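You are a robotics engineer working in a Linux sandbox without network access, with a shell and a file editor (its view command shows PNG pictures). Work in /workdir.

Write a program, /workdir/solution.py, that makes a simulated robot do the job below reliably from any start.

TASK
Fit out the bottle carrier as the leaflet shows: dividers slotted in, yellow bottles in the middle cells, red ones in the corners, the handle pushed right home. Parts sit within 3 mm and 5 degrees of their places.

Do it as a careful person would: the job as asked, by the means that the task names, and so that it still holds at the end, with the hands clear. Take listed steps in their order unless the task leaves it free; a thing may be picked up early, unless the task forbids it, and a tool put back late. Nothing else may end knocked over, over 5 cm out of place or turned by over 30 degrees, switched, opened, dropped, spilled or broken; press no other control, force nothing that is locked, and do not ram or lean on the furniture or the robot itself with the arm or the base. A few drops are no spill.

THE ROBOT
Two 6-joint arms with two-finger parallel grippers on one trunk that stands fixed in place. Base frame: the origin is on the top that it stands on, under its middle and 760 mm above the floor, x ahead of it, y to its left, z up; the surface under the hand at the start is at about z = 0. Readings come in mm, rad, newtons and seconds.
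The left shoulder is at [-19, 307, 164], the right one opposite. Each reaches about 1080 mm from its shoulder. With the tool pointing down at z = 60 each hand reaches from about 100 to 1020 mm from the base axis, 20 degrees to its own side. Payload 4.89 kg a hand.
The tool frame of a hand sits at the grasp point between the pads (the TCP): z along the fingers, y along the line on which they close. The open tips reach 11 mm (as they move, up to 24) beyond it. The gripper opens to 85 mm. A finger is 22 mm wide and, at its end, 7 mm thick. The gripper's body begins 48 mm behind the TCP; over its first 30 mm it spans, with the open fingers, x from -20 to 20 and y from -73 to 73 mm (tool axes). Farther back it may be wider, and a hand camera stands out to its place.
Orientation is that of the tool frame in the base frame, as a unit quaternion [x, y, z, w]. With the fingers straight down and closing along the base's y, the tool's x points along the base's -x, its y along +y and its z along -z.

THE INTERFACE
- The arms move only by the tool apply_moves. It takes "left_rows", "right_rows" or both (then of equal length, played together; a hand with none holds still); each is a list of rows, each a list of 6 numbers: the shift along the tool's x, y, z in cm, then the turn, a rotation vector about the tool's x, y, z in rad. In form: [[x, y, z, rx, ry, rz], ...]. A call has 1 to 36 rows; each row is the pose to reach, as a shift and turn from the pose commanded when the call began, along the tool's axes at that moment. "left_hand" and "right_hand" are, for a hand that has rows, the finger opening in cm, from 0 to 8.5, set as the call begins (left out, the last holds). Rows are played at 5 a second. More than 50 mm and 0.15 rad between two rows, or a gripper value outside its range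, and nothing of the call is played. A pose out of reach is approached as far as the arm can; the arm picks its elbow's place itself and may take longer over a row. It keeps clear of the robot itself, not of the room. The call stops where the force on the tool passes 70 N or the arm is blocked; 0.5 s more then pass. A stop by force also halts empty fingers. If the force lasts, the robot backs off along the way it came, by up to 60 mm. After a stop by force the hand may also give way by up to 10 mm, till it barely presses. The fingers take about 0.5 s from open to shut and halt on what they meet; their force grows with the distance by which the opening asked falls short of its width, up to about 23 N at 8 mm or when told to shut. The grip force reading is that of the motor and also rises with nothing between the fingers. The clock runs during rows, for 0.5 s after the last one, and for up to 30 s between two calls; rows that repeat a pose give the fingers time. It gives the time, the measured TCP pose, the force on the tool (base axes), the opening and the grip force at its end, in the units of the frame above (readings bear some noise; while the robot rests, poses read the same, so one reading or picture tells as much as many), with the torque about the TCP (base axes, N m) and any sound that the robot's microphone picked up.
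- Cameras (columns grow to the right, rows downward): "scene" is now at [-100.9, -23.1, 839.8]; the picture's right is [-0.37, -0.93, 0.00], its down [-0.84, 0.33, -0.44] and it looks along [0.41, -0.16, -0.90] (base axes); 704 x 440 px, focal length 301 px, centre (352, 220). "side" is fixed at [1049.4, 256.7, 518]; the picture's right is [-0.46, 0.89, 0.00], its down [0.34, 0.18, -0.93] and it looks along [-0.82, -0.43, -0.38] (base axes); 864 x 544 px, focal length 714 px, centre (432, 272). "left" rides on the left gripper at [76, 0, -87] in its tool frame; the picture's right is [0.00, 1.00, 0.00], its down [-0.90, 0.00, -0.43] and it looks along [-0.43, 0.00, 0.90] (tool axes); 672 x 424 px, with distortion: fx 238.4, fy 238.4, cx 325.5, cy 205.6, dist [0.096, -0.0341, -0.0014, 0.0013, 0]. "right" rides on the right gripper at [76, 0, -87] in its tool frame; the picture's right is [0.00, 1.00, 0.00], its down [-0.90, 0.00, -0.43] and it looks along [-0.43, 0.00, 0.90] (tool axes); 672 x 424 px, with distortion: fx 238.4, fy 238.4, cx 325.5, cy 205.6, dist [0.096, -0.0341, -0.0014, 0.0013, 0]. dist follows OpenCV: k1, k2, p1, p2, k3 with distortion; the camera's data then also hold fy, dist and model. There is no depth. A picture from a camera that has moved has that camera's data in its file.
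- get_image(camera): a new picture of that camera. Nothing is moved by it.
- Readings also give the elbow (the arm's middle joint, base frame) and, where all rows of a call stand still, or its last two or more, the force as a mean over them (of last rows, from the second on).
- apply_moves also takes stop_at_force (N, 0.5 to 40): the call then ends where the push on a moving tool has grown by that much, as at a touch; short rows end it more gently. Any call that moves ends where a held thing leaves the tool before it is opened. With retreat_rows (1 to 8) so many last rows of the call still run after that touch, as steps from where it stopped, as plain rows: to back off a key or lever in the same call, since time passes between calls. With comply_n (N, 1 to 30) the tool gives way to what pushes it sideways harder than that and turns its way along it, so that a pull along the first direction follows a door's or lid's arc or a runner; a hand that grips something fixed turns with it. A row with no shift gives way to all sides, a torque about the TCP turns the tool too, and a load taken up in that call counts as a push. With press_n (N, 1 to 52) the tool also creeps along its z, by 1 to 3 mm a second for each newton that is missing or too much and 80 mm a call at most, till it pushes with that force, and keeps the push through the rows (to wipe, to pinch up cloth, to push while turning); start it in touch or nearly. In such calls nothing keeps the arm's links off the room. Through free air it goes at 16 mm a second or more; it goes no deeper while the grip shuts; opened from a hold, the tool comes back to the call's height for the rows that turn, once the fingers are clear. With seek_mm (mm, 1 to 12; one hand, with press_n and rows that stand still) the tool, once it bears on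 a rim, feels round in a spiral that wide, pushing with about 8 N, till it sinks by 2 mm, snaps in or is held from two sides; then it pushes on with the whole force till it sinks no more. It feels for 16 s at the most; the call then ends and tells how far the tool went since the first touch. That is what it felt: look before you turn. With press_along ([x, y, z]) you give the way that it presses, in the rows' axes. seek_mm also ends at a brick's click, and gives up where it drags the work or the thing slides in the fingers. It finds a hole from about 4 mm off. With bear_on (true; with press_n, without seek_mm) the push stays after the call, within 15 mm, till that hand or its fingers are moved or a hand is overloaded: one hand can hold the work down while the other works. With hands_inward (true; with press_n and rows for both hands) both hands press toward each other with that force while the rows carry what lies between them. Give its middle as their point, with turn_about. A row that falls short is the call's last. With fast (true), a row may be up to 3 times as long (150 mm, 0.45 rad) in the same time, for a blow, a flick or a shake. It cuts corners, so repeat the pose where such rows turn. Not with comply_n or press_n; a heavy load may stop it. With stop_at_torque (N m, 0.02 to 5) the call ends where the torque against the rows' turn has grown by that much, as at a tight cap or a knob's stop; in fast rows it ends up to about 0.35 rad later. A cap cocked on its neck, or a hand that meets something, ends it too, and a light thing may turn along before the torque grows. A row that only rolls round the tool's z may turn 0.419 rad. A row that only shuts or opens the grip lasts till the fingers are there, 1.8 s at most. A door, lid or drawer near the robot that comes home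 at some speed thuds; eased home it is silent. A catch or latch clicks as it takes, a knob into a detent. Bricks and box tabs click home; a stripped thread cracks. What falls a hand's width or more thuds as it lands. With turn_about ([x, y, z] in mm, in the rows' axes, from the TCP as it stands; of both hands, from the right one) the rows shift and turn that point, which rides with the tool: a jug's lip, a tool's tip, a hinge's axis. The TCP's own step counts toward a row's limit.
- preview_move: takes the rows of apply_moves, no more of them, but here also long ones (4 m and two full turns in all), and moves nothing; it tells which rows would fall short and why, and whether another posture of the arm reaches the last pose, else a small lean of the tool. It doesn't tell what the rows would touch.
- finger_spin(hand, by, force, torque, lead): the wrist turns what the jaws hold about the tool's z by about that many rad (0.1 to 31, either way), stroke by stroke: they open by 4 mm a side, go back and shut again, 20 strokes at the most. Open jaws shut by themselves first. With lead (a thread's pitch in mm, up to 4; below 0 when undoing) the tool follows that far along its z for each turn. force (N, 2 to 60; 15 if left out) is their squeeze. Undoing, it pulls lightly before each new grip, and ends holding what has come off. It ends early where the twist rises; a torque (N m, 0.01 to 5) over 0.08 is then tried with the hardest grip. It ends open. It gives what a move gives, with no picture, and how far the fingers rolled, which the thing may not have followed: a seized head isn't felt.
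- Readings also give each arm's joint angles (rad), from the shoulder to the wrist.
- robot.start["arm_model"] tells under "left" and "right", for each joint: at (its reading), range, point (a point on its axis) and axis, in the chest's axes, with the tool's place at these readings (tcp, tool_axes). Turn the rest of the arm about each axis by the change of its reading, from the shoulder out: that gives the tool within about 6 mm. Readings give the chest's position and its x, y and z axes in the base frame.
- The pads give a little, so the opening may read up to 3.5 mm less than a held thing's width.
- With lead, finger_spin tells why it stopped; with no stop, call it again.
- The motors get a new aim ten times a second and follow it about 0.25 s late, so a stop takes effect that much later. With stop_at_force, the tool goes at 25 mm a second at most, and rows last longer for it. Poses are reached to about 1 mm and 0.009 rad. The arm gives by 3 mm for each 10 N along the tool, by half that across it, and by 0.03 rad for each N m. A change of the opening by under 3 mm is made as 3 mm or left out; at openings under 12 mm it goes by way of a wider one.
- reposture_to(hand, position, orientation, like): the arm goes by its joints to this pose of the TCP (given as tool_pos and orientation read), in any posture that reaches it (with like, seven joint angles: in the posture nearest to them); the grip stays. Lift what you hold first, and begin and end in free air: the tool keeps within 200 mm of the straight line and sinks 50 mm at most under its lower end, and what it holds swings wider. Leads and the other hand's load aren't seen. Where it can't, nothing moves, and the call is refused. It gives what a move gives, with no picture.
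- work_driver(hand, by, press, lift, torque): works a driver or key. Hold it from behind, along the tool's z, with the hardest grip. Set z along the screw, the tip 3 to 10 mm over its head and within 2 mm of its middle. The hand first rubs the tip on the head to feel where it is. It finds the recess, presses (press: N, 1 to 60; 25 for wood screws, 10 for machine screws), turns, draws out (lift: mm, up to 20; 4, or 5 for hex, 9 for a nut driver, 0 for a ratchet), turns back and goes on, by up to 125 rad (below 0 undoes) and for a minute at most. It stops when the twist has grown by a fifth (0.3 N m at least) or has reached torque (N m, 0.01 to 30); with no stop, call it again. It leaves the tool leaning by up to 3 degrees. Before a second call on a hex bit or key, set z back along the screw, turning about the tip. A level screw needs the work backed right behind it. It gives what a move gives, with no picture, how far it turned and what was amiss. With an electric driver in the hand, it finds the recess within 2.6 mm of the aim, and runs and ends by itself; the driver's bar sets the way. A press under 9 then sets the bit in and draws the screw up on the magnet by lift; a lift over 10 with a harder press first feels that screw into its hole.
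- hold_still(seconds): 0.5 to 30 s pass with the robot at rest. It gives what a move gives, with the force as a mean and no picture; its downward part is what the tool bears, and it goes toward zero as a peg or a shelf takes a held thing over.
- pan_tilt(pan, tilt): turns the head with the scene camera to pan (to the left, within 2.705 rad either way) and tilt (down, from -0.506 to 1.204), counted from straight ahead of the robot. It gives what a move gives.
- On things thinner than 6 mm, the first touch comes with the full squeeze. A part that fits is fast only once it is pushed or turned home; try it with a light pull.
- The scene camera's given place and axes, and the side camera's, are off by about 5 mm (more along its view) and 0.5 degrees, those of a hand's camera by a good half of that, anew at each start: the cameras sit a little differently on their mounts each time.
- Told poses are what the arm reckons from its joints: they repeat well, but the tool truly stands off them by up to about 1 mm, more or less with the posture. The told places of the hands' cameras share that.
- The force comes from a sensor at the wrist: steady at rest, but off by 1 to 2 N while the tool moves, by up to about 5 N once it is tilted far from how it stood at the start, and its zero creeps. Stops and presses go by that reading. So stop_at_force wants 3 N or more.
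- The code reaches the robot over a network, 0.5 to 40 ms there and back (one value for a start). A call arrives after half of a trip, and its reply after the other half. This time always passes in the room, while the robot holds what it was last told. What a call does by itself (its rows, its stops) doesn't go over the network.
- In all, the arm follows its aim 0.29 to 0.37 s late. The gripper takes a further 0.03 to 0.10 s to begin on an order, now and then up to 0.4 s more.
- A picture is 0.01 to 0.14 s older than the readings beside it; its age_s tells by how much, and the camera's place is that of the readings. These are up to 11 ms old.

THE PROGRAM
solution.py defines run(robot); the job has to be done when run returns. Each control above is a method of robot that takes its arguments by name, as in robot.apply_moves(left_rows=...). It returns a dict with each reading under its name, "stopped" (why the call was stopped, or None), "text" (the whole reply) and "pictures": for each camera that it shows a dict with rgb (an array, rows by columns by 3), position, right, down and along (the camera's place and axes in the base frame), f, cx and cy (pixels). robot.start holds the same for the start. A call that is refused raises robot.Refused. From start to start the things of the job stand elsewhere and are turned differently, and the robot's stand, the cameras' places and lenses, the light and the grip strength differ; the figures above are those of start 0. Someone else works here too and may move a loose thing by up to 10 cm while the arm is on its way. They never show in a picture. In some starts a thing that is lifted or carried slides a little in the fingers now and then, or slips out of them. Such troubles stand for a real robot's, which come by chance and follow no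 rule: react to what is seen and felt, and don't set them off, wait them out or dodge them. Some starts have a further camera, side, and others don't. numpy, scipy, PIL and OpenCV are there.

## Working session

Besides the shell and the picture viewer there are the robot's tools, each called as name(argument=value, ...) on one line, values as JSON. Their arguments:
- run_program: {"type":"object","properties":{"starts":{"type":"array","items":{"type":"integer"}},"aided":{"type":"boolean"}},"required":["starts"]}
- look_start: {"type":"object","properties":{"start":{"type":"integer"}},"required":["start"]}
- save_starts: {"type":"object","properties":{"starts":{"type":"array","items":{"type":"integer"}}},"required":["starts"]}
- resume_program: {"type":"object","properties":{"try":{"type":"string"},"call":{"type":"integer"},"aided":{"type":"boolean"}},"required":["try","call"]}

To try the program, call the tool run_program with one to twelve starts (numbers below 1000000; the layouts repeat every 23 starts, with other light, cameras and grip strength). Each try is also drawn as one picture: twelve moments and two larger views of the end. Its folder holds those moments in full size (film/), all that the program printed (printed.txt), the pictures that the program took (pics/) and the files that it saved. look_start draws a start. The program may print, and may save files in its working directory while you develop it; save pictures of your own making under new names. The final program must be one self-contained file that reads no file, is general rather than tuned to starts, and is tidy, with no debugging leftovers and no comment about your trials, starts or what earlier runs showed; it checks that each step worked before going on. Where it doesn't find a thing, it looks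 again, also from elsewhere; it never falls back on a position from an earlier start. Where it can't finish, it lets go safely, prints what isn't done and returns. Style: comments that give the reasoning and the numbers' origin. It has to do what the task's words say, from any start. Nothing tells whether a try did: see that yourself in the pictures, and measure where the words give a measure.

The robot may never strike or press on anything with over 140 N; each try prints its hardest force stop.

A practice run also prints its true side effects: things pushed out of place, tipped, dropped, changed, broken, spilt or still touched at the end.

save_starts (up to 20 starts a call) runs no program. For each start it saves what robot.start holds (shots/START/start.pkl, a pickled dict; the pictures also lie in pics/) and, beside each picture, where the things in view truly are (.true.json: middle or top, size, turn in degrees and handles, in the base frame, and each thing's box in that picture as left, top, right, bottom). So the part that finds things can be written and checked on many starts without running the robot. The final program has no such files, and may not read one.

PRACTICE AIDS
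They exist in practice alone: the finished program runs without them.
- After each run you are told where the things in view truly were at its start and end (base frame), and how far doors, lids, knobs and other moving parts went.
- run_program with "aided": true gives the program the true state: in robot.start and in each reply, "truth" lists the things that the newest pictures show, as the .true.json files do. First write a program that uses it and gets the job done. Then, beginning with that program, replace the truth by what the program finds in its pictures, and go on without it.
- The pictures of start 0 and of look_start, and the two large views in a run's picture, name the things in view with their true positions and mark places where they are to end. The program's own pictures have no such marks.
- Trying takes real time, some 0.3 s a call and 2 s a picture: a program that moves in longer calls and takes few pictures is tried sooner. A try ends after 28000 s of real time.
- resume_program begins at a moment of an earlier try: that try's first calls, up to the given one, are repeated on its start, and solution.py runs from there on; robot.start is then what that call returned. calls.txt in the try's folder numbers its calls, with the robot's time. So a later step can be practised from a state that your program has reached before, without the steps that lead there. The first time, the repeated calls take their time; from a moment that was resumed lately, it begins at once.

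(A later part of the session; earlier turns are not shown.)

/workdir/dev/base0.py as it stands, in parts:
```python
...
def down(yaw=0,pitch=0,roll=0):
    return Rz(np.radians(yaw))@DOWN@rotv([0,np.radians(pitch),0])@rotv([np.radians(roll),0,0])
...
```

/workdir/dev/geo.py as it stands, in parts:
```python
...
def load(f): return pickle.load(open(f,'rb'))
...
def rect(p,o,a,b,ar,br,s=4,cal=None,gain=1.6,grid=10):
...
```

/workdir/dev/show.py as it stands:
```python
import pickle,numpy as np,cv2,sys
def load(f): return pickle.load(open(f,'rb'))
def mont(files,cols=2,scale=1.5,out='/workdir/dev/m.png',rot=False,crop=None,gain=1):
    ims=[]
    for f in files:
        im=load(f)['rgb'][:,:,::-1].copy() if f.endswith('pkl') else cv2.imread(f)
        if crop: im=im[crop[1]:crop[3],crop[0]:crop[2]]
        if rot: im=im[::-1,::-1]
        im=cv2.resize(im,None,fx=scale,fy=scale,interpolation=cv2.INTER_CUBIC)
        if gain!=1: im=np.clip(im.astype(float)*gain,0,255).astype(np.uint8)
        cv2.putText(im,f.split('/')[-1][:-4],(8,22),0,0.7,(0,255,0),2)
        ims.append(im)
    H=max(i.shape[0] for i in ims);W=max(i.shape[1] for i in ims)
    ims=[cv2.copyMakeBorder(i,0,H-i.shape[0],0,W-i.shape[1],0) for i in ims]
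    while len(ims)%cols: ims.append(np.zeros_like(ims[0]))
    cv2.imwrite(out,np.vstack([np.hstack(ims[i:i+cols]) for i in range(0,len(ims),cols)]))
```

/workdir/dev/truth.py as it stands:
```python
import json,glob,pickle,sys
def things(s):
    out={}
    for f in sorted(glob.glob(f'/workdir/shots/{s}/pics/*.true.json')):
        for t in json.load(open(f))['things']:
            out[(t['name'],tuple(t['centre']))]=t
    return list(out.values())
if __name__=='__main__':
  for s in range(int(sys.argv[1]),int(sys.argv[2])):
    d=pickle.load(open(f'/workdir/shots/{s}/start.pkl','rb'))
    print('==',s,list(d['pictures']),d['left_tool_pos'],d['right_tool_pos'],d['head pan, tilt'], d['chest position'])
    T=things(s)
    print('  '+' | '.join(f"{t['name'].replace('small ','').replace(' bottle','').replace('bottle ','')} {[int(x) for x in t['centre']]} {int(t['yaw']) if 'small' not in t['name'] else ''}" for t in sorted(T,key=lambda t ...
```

```bash
cd /workdir; d=$(ls -d runs/* | tail -1); echo $d; cut -c1-200 $d/printed.txt | head -70; cd dev;  python3 -c "
from show import *
mont([f'../$d/{n}.pkl' for n in 'g0 g1 g2 g4 b0 b1'.split()],rot=True,scale=1.3)"
```

```text
runs/005_start9
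   cam-derived rot err [ 0.0007  0.0009 -0.0009] cam in tool [ 76.4  -0.7 -87.4]
   cam-derived rot err [ 0.0006  0.0017 -0.0006] cam in tool [ 76.62949314   0.54657051 -85.95342949]
left t 1.6 cmd [480.  60. 330.] err [-0.4  0.3 -0.3] [0.002 0.    0.   ] F [-0.3, 0.0, 0.1] w 85.3 q [0.464, 0.106, 0.0, 1.503, 1.607, 1.573, 0.464] None []
right t 7.5 cmd [ 480. -150.  430.] err [-0.2 -0.5 -0.2] [-0.0048 -0.0013  0.0025] F [-2.1, -1.1, -1.1] w 85.3 q [-0.15, -0.201, 0.0, 1.745, 1.333, 0.632, -1.833] None []
(array([479.8,  59.8, 329.9]), array([[-1.,  0.,  0.],
       [ 0.,  1.,  0.],
       [ 0.,  0., -1.]]))
left t 9.6 cmd [480.  60. 330.] err [-0.2 -0.2 -0.2] [0. 0. 0.] F [0.0, 0.7, 0.4] w 6.1 q [0.464, 0.106, 0.0, 1.503, 1.609, 1.571, 0.464] None []
left t 13.2 cmd [480.  60. 330.] err [-0.3 -0.1  0. ] [ 0.      0.0028 -0.0028] F [0.1, -0.2, -0.1] w 6.1 q [0.464, 0.106, 0.0, 1.501, 1.606, 1.569, 2.033] None []
left t 14.9 cmd [480.  60. 330.] err [-0.3 -0.1 -0.1] [ 0.      0.0028 -0.0028] F [-0.1, -0.2, 0.0] w 29.9 q [0.464, 0.106, 0.0, 1.501, 1.606, 1.569, 2.033] None []
left t 16.9 cmd [480.  60. 330.] err [-0.3  0.  -0.1] [ 0.      0.0028 -0.0028] F [-0.1, -0.1, -0.2] w 85.3 q [0.464, 0.106, 0.0, 1.501, 1.606, 1.569, 2.033] None []
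left t 23.6 cmd [480.  60. 330.] err [-0.5  0.1 -0.3] [-0.      0.0028 -0.    ] F [0.4, 0.1, 0.2] w 0.0 q [0.464, 0.106, 0.0, 1.503, 1.607, 1.569, -1.107] None []
left t 25.1 cmd [480. 160. 330.] err [-0.7 -0.1 -0.1] [-0.0028 -0.     -0.    ] F [0.2, -0.2, 0.3] w 85.3 q [0.278, -0.04, 0.0, 1.655, 1.614, 1.567, -1.292] None []
right t 30.2 cmd [ 480. -300.  450.] err [-0.1  0.4  0.2] [ 0.002  0.002 -0.002] F [0.5, 0.5, -0.2] w 85.3 q [-0.033, -0.143, 0.0, 1.436, 1.292, 1.569, -0.033] None []
left t 32.4 cmd [300.   0. 300.] err [ 0.1 -0.3 -0.2] [ 0.     -0.0028  0.0028] F [0.8, 0.0, 0.2] w 85.3 q [0.771, -0.058, 0.0, 1.747, 1.691, 1.571, -0.798] None []
left t 33.3 cmd [300.   0. 300.] err [ 0.3 -0.1 -0.1] [-0.0028 -0.     -0.    ] F [0.8, 0.4, 0.1] w 85.3 q [0.77, -0.058, 0.0, 1.747, 1.691, 1.569, -0.801] None []
left t 34.2 cmd [300.5   0.  300. ] err [-0.2 -0.2 -0.1] [-0.0028 -0.     -0.    ] F [0.2, 0.0, -0.1] w 85.3 q [0.77, -0.058, 0.0, 1.747, 1.691, 1.569, -0.801] None []
left t 35.1 cmd [301.   0. 300.] err [ 0.1 -0.   0. ] [-0.0028 -0.     -0.    ] F [0.6, -0.3, -0.1] w 85.3 q [0.768, -0.058, 0.0, 1.747, 1.691, 1.569, -0.801] None []
left t 36.0 cmd [301.   1. 300.] err [ 0.2 -0.2 -0.3] [-0.0028 -0.     -0.    ] F [0.9, -0.4, 0.5] w 85.3 q [0.766, -0.059, 0.0, 1.749, 1.691, 1.569, -0.803] None []
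left t 36.9 cmd [300.   0. 300.] err [ 0.2  0.1 -0.1] [-0.0028 -0.     -0.    ] F [0.1, -0.1, 0.2] w 85.3 q [0.77, -0.058, 0.0, 1.747, 1.691, 1.569, -0.801] None []
left t 37.8 cmd [300.   0. 299.] err [ 0.2 -0.1 -0.4] [-0.0014  0.0014 -0.    ] F [-0.4, 0.1, 0.0] w 85.3 q [0.77, -0.058, 0.0, 1.751, 1.693, 1.569, -0.801] None []
left t 38.7 cmd [300.   0. 270.] err [-0.1 -0.1  0. ] [-0.0014  0.0014 -0.    ] F [0.3, -0.3, 0.5] w 85.3 q [0.77, -0.047, 0.0, 1.813, 1.768, 1.569, -0.801] None []
left t 39.6 cmd [300.   0. 240.] err [-0.5 -0.2  0.3] [-0.0014  0.0014 -0.    ] F [0.2, -0.1, 0.5] w 85.3 q [0.771, -0.03, 0.0, 1.876, 1.847, 1.569, -0.799] None []
left t 40.7 cmd [300.   0. 300.] err [-0.3  0.2  0. ] [-0.0028 -0.     -0.    ] F [0.2, 0.3, -0.1] w 85.3 q [0.77, -0.059, 0.0, 1.749, 1.691, 1.569, -0.801] None []
left t 41.6 cmd [299.5  -0.5 300. ] err [0.2 0.  0.2] [-0.0028 -0.     -0.    ] F [0.2, -0.1, -0.4] w 85.3 q [0.771, -0.058, 0.0, 1.747, 1.689, 1.569, -0.799] None []
   cam-derived rot err [-0.0009  0.001  -0.0004] cam in tool [ 7.61000000e+01  1.68975944e-14 -8.74000000e+01]
left t 42.5 cmd [300.   0. 300.] err [-0.1  0.3  0.1] [-0.0007 -0.     -0.0035] F [0.1, 0.1, 0.3] w 85.3 q [0.771, -0.058, 0.0, 1.745, 1.686, 1.573, -0.799] None []
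   cam-derived rot err [ 0.0012  0.0008 -0.0039] cam in tool [ 7.59073034e+01 -3.61049253e-02 -8.77355686e+01]
left t 43.5 cmd [300.   0. 300.] err [-0.2  0.1  0.1] [-0.0013 -0.      0.0015] F [0.2, 0.1, 0.0] w 85.3 q [0.773, -0.054, 0.0, 1.742, 1.684, 1.574, -0.789] None []
   cam-derived rot err [0.0006 0.0006 0.0015] cam in tool [ 75.71627557  -0.17569029 -87.57353908]
left t 44.4 cmd [300.   0. 300.] err [-0.2  0.1  0.1] [-0.0048 -0.0001 -0.002 ] F [0.2, 0.2, 0.0] w 85.3 q [0.773, -0.054, 0.0, 1.742, 1.684, 1.574, -0.789] None []
   cam-derived rot err [-0.003   0.0005 -0.002 ] cam in tool [ 7.60216587e+01  8.64693686e-02 -8.73087048e+01]
left t 45.3 cmd [300.   0. 300.] err [-0.3  0.2 -0.1] [-0.0028 -0.     -0.    ] F [0.2, -0.1, -0.1] w 85.3 q [0.77, -0.059, 0.0, 1.749, 1.691, 1.569, -0.801] None []
   cam-derived rot err [-0.0011  0.001  -0.0003] cam in tool [ 76.   -0.1 -87.3]
left t 48.6 cmd [400. -60. 170.] err [ 0.2 -0.3  0.8] [-0.0025  0.0023 -0.0006] F [0.7, -0.6, 0.7] w 85.3 q [0.429, 0.319, 0.0, 1.766, 1.749, 0.845, -2.056] None []
left t 49.8 cmd [ 380. -120.  210.] err [-0.5  0.3  0.3] [ 0.0045 -0.0028 -0.0023] F [0.6, -0.5, 0.2] w 85.3 q [0.565, 0.321, 0.0, 1.651, 1.789, 0.899, -1.857] None []
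left t 53.3 cmd [ 300. -260.  260.] err [-0.5 -0.1  0.3] [0.     0.     0.0028] F [0.4, 0.1, 0.4] w 85.3 q [1.045, 0.536, 0.0, 1.103, 1.639, 1.571, -0.524] None []
left t 55.2 cmd [380. -60. 300.] err [-0.1  0.2  0.6] [-0.0057 -0.      0.0014] F [0.0, -0.2, 0.0] w 85.3 q [0.747, 0.166, 0.0, 1.51, 1.679, 1.566, -0.822] None []
dict_keys(['stopped', 'text', 't', 'left_tool_pos', 'left_orientation', 'left_force', 'left_torque', 'left_width', 'left_grip_force', 'left_joint angles', 'left_elbow', 'right_tool_pos', 'right_orient
dict_keys(['stopped', 'text', 't', 'left_tool_pos', 'left_orientation', 'left_force', 'left_torque', 'left_width', 'left_grip_force', 'left_joint angles', 'left_elbow', 'right_tool_pos', 'right_orient
```

View /workdir/dev/m.png

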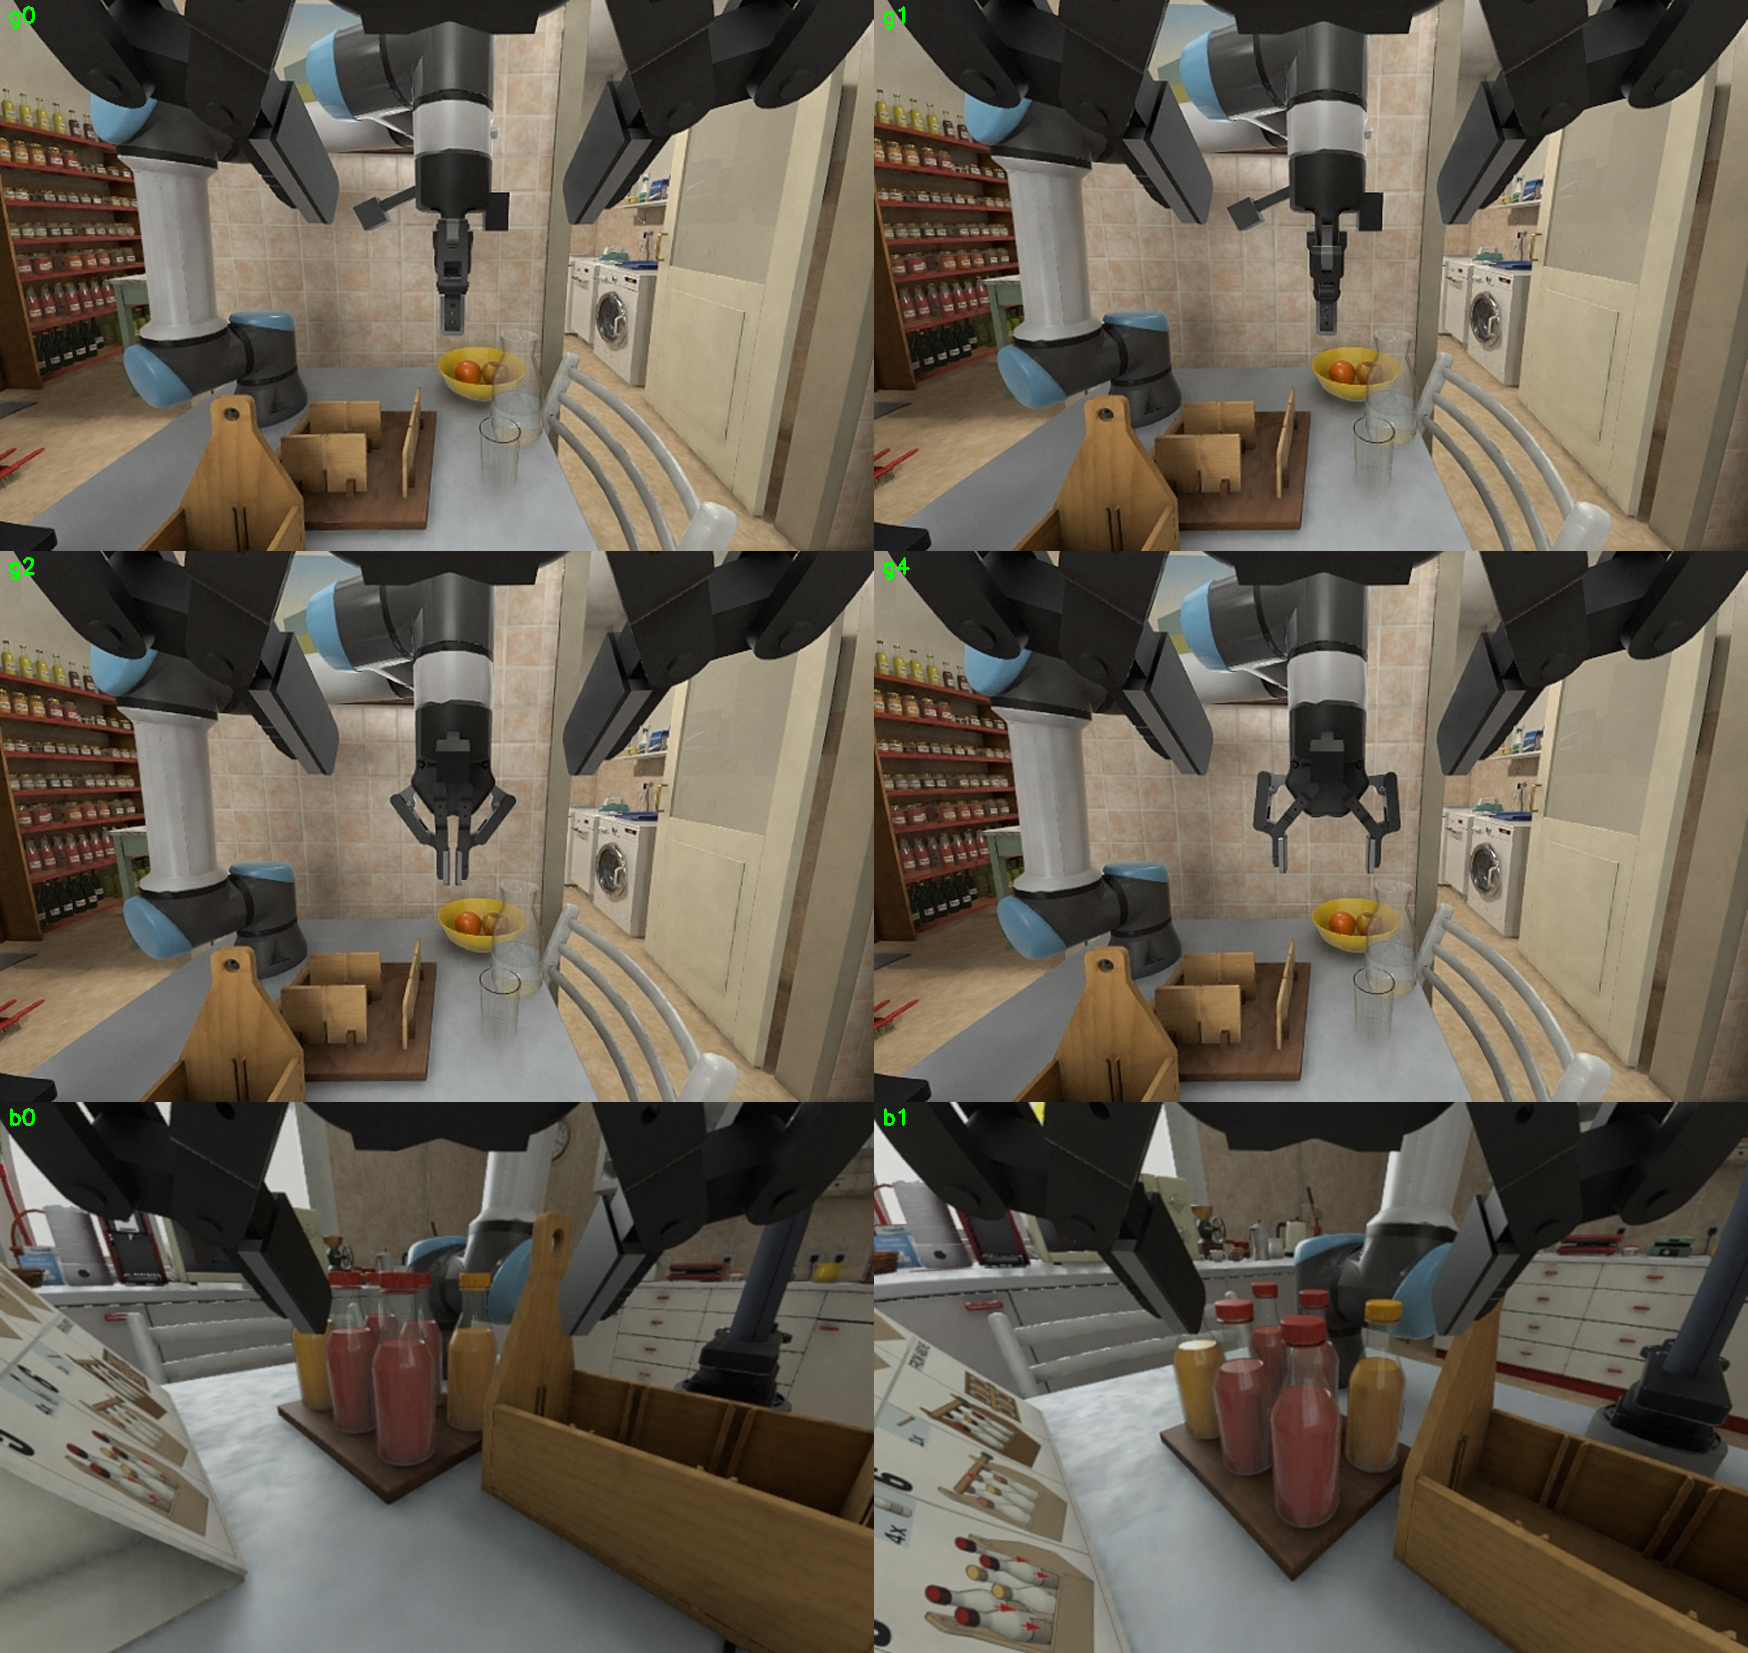

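```bash
cd /workdir/dev; python3 - <<'E'
from geo import *
d='../runs/005_start9/'
G=[load(d+f'g{i}.pkl') for i in range(6)]
ims=[rect(G[i],[480,60,330],[1,0,0],[0,0,1],(-115,85) if i==1 else (-80,80),(-35,200),s=3.5,gain=1.8) for i in (1,2,3)]
b=load(d+'b0.pkl')
c=np.array([317,-199,14.]); v=c-b['position']; v[2]=0; v/=np.linalg.norm(v)
ims.append(rect(b,c,[v[1],-v[0],0],[0,0,1],(-40,40),(-35,200),s=3.5))
b=load(d+'b1.pkl')
c=np.array([223,-199,14.]); v=c-b['position']; v[2]=0; v/=np.linalg.norm(v)
ims.append(rect(b,c,[v[1],-v[0],0],[0,0,1],(-40,40),(-35,200),s=3.5))
cv2.imwrite('m.png',np.hstack(ims))
E
```

```text
(no output)
```

View /workdir/dev/m.png

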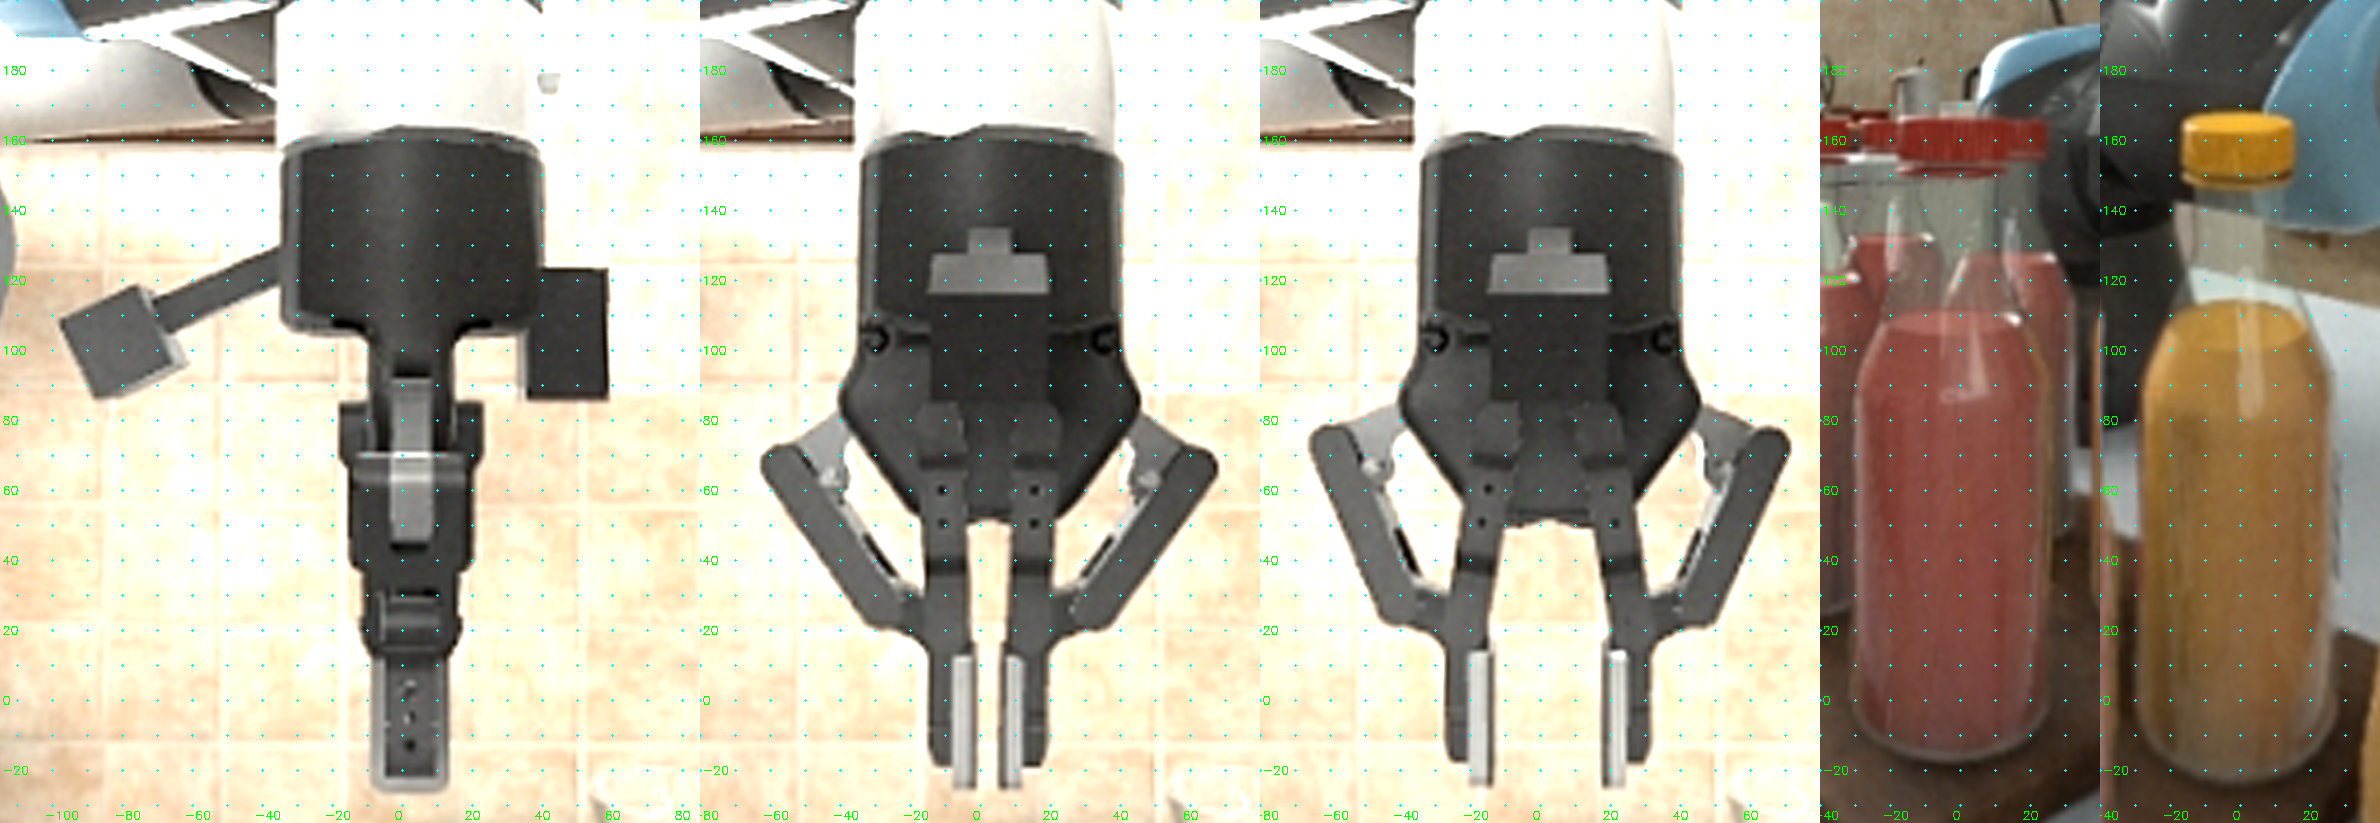

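```bash
cd /workdir
cd dev; python3 - <<'E'
from geo import *
V=[load(f'../runs/004_start9/v{i}.pkl') for i in range(16)]
a=rect(V[6],[0,0,0],[-1,0,0],[0,0,1],(-100,120),(-5,400),s=2,grid=20)
b=rect(V[9],[183,252,31],[0,-1,0],[1,0,0],(-140,140),(-25,25),s=5)
c=rect(V[11],[183,252,31],[0,-1,0],[1,0,0],(-140,140),(-25,25),s=5)
d=rect(V[14],[287,263-3+6,14],[-1,0,0],[0,0,1],(-70,70),(-6,100),s=5)
e=rect(V[13],[407,253,14],[0,-1,0],[0,0,1],(-105,35),(-6,100),s=5)
r=np.vstack([b,c,np.hstack([d,e])])
a=cv2.copyMakeBorder(a,0,r.shape[0]-a.shape[0],0,0,0)
cv2.imwrite('m.png',np.hstack([a,r]))
E
```

```text
(no output)
```

View /workdir/dev/m.png

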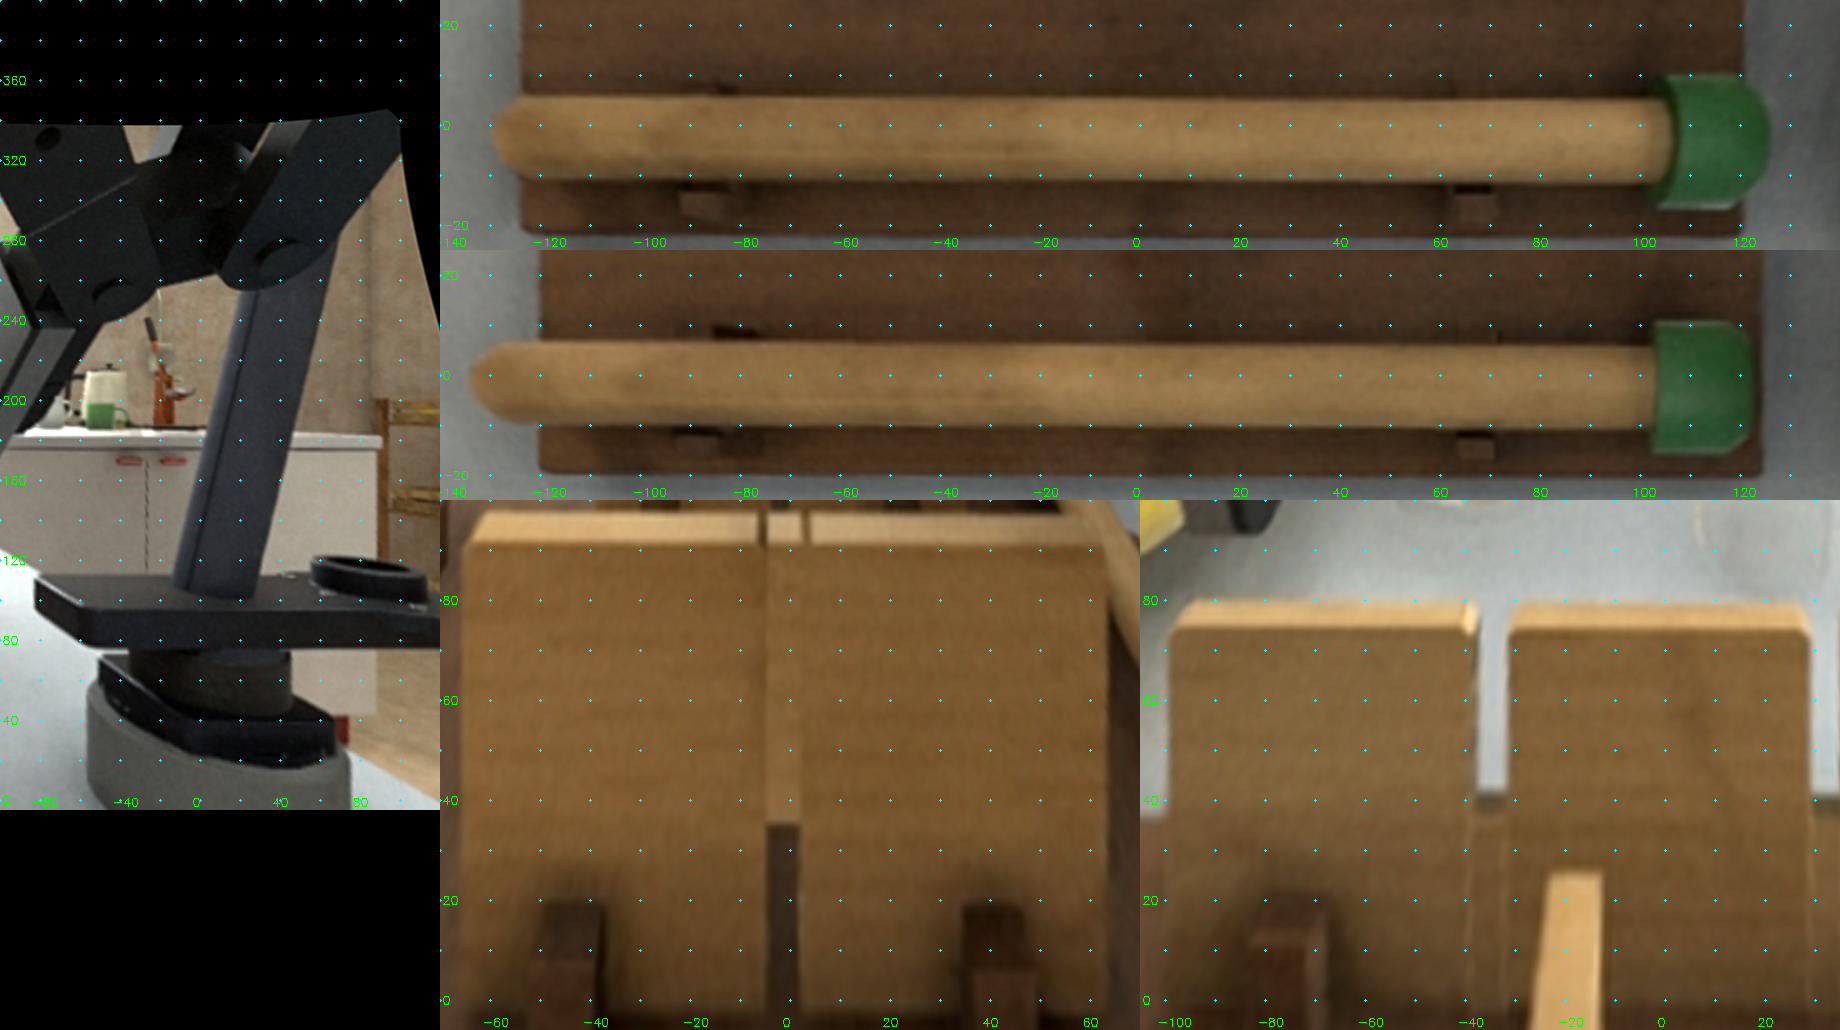

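```bash
mkdir -p /workdir/src; cd /workdir/src; cat > a_geometry.py <<'E'
import cv2
import numpy as np
from scipy.spatial import ConvexHull
from scipy.spatial.transform import Rotation

# ------------------------------------------------------------------ poses
# A pose is a 4 x 4 matrix in mm; angles are in degrees unless they are rotation vectors.

X, Y, Z = np.eye(3)


def unit(v):
    v = np.asarray(v, float)
    return v / np.maximum(np.linalg.norm(v, axis=-1, keepdims=True), 1e-12)


def pose(position=(0, 0, 0), axes=np.eye(3)):
    T = np.eye(4)
    T[:3, :3], T[:3, 3] = axes, position
    return T


def shift(x=0.0, y=0.0, z=0.0):
    return pose((x, y, z))


def rotation(vector):
    return cv2.Rodrigues(np.array(vector, float))[0]


def rotation_vector(R):
    return Rotation.from_matrix(R[:3, :3]).as_rotvec()


def turn(axis, degrees):
    return pose(axes=rotation(unit(axis) * np.radians(degrees)))


def inverse(T):
    return pose(-T[:3, :3].T @ T[:3, 3], T[:3, :3].T)


def place(T, points):
    return np.asarray(points, float) @ T[:3, :3].T + T[:3, 3]


def heading(v):
    return np.degrees(np.arctan2(v[1], v[0]))


def angle_between(a, b):
    return np.degrees(np.arccos(np.clip(unit(a) @ unit(b), -1, 1)))


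def gap(A, B):
    """How far apart two poses are: (mm, degrees)."""
    return np.linalg.norm(A[:3, 3] - B[:3, 3]), np.degrees(np.linalg.norm(rotation_vector(A[:3, :3].T @ B[:3, :3])))


def hand_down(position, yaw=0.0, lean=0.0, roll=0.0):
    """Fingers down. At yaw 0 they close along y and the camera is on the -x side; lean > 0 lifts the camera."""
    return pose(position) @ turn(Z, yaw) @ turn(Y, 180 + lean) @ turn(X, roll)


# ------------------------------------------------------------------ shapes


class Solid:
    """A convex body, as its face planes (n . p + d <= 0 inside) and its corners."""

    def __init__(self, corners):
        hull = ConvexHull(corners)
        self.corners = np.asarray(corners, float)[hull.vertices]
        self.planes = np.unique(hull.equations.round(6) + 0.0, axis=0)
        self.middle = (self.corners.min(0) + self.corners.max(0)) / 2
        self.radius = np.linalg.norm(self.corners - self.middle, axis=1).max()

    def distance(self, points):
        """Never more than the true distance; below zero inside."""
        return (points @ self.planes[:, :3].T + self.planes[:, 3]).max(-1)

    def hides(self, eye, points, skin):
        """Which points lie behind this body, grown by skin, as seen from the eye."""
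        rays = points - eye
        start = self.planes[:, :3] @ eye + self.planes[:, 3] - skin
        rate = rays @ self.planes[:, :3].T
        rate[np.abs(rate) < 1e-9] = 1e-9
        crossing = -start / rate
        enter = np.where(rate < 0, crossing, 0).max(1)
        leave = np.where(rate > 0, crossing, 1).min(1)
        return np.maximum(enter, 0) < np.minimum(leave, 1)


def box(xs, ys, zs):
    return Solid([(x, y, z) for x in xs for y in ys for z in zs])


def lathe(profile, sides=12):
    """A convex body of revolution about z from (radius, z) pairs; its flats touch the true surface."""
    a = np.arange(sides) * 2 * np.pi / sides
    return Solid([(r / np.cos(np.pi / sides) * c, r / np.cos(np.pi / sides) * s, z)
                  for r, z in profile for c, s in zip(np.cos(a), np.sin(a))])
E
cat > c_arm.py <<'E'
# ------------------------------------------------------------------ the arms

HANDS = ("left", "right")
SIDE = {"left": 1, "right": -1}


class Arm:
    """Kinematics of one arm in its usual posture (elbow up, wrist ahead), sized from robot.start["arm_model"]."""

    def __init__(self, hand, model, chest):
        self.side = SIDE[hand]
        points, axes = np.array(model["point"]), np.array(model["axis"])
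        self.base = points[0] + chest
        self.range = np.delete(np.array(model["range"]), 2, axis=0)
        across = unit(axes[1])

        def in_plane(v):
            return np.linalg.norm(v - across * (v @ across))

        self.upper, self.fore = in_plane(points[3] - points[1]), in_plane(points[4] - points[3])
        self.shoulder_out = abs((points[1] - points[0]) @ across)
        self.fore_out = abs((points[4] - points[0]) @ across)
        self.wrist_out = abs((points[5] - points[0]) @ across)
        self.wrist = in_plane(points[6] - points[5] - axes[6] * ((points[6] - points[5]) @ axes[6]))
        self.wrist = abs((points[6] - points[5]) @ axes[5])
        self.hand = abs((np.array(model["tcp"]) - points[5]) @ axes[6])

    def frame(self, pan):
        """The arm's forward direction and the direction in which its shoulder stands out."""
        h = -self.side * pan
        return np.array([np.cos(h), np.sin(h), 0]), -self.side * np.array([-np.sin(h), np.cos(h), 0])

    def joints(self, T):
        """The six joint angles for this tool pose, or None where it is out of reach or near a joint's end."""
        centre = T[:3, 3] - self.hand * T[:3, 2] - self.base
        reach = np.hypot(*centre[:2])
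        if reach < self.wrist_out + 25:
            return None
        pan = -self.side * np.arctan2(centre[1], centre[0]) - np.arcsin(self.wrist_out / reach)
        ahead, out = self.frame(pan)
        left = np.cross(Z, ahead)
        link = np.cross(T[:3, 2], left)
        if np.linalg.norm(link) < 0.35:     # within 20 degrees of the wrist's singular posture
            return None
        link = unit(link)
        end = centre - self.wrist * link
        forward, up = end @ ahead, end[2]
        cosine = (forward ** 2 + up ** 2 - self.upper ** 2 - self.fore ** 2) / (2 * self.upper * self.fore)
        if abs(cosine) > 0.97:              # within 14 degrees of a straight or folded elbow
            return None
        elbow = np.arccos(cosine)
        lift = np.arctan2(forward, up) - np.arctan2(self.fore * np.sin(elbow), self.upper + self.fore * cosine)
        pitch = lift + elbow - np.arctan2(link @ ahead, link[2]) + np.pi / 2
        bend = np.arccos(T[:3, 2] @ out)
        roll = self.side * np.arctan2(-self.side * T[:3, 1] @ link * -self.side, -T[:3, 0] @ link)
        q = np.array([pan, lift, elbow, pitch, bend, roll])
        return q if np.all((q > self.range[:, 0] + 0.08) & (q < self.range[:, 1] - 0.08)) else None
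E
python3 - <<'E'
import pickle,glob
exec(open('a_geometry.py').read()); exec(open('c_arm.py').read())
d=pickle.load(open('../shots/9/start.pkl','rb'))
A={h:Arm(h,d['arm_model'][h],np.array(d['chest position'])) for h in HANDS}
print(vars(A['left']))
import re
for line in open('../runs/005_start9/printed.txt').readlines()[:0]: pass
tests=[('left',hand_down((225,100,220),-90,-30),[0.333, -0.653, 2.456, 1.99, 1.079, -1.194]),('left',hand_down((260,-17,260),0,15),[0.764, 0.021, 1.745, 1.576, 1.391, 0.747]),
('right',hand_down((480,-150,430),90,-55),[-0.15, -0.201, 1.745, 1.333, 0.632, -1.833]),('right',hand_down((470,-440,260),0,-25),[-0.517, -0.475, 2.304, 2.213, 1.36, -0.476]),('left',hand_down((400,-60,170),-135,-45),[0.429, 0.319, 1.766, 1.749, 0.845, -2.056])]
for h,T,q in tests: print(h,np.round(A[h].joints(T),3),q)
E
```

```text
{'side': 1, 'base': array([ 60. , 420.1, 164. ]), 'range': array([[-2.96706,  2.96706],
       [-1.65806,  1.95477],
       [ 0.03491,  2.86234],
       [-1.15192,  4.76475],
       [-2.96706,  2.96706],
       [-3.05433,  3.05433]]), 'upper': np.float64(425.0045578747977), 'fore': np.float64(391.9939910359551), 'shoulder_out': np.float64(137.95133166525022), 'fore_out': np.float64(7.014675008360867), 'wrist_out': np.float64(134.00040550555659), 'wrist': np.float64(100.07055000000001), 'hand': np.float64(242.02627999999999)}
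left [ 0.334 -0.654  2.457  1.99   1.079  1.19 ] [0.333, -0.653, 2.456, 1.99, 1.079, -1.194]
left [ 0.764  0.022  1.744  1.575  1.391 -0.747] [0.764, 0.021, 1.745, 1.576, 1.391, 0.747]
right [-0.151 -0.202  1.749  1.336  0.627  1.83 ] [-0.15, -0.201, 1.745, 1.333, 0.632, -1.833]
right [-0.515 -0.473  2.304  2.216  1.361  0.473] [-0.517, -0.475, 2.304, 2.213, 1.36, -0.476]
left [0.43  0.319 1.768 1.753 0.846 2.054] [0.429, 0.319, 1.766, 1.749, 0.845, -2.056]
```

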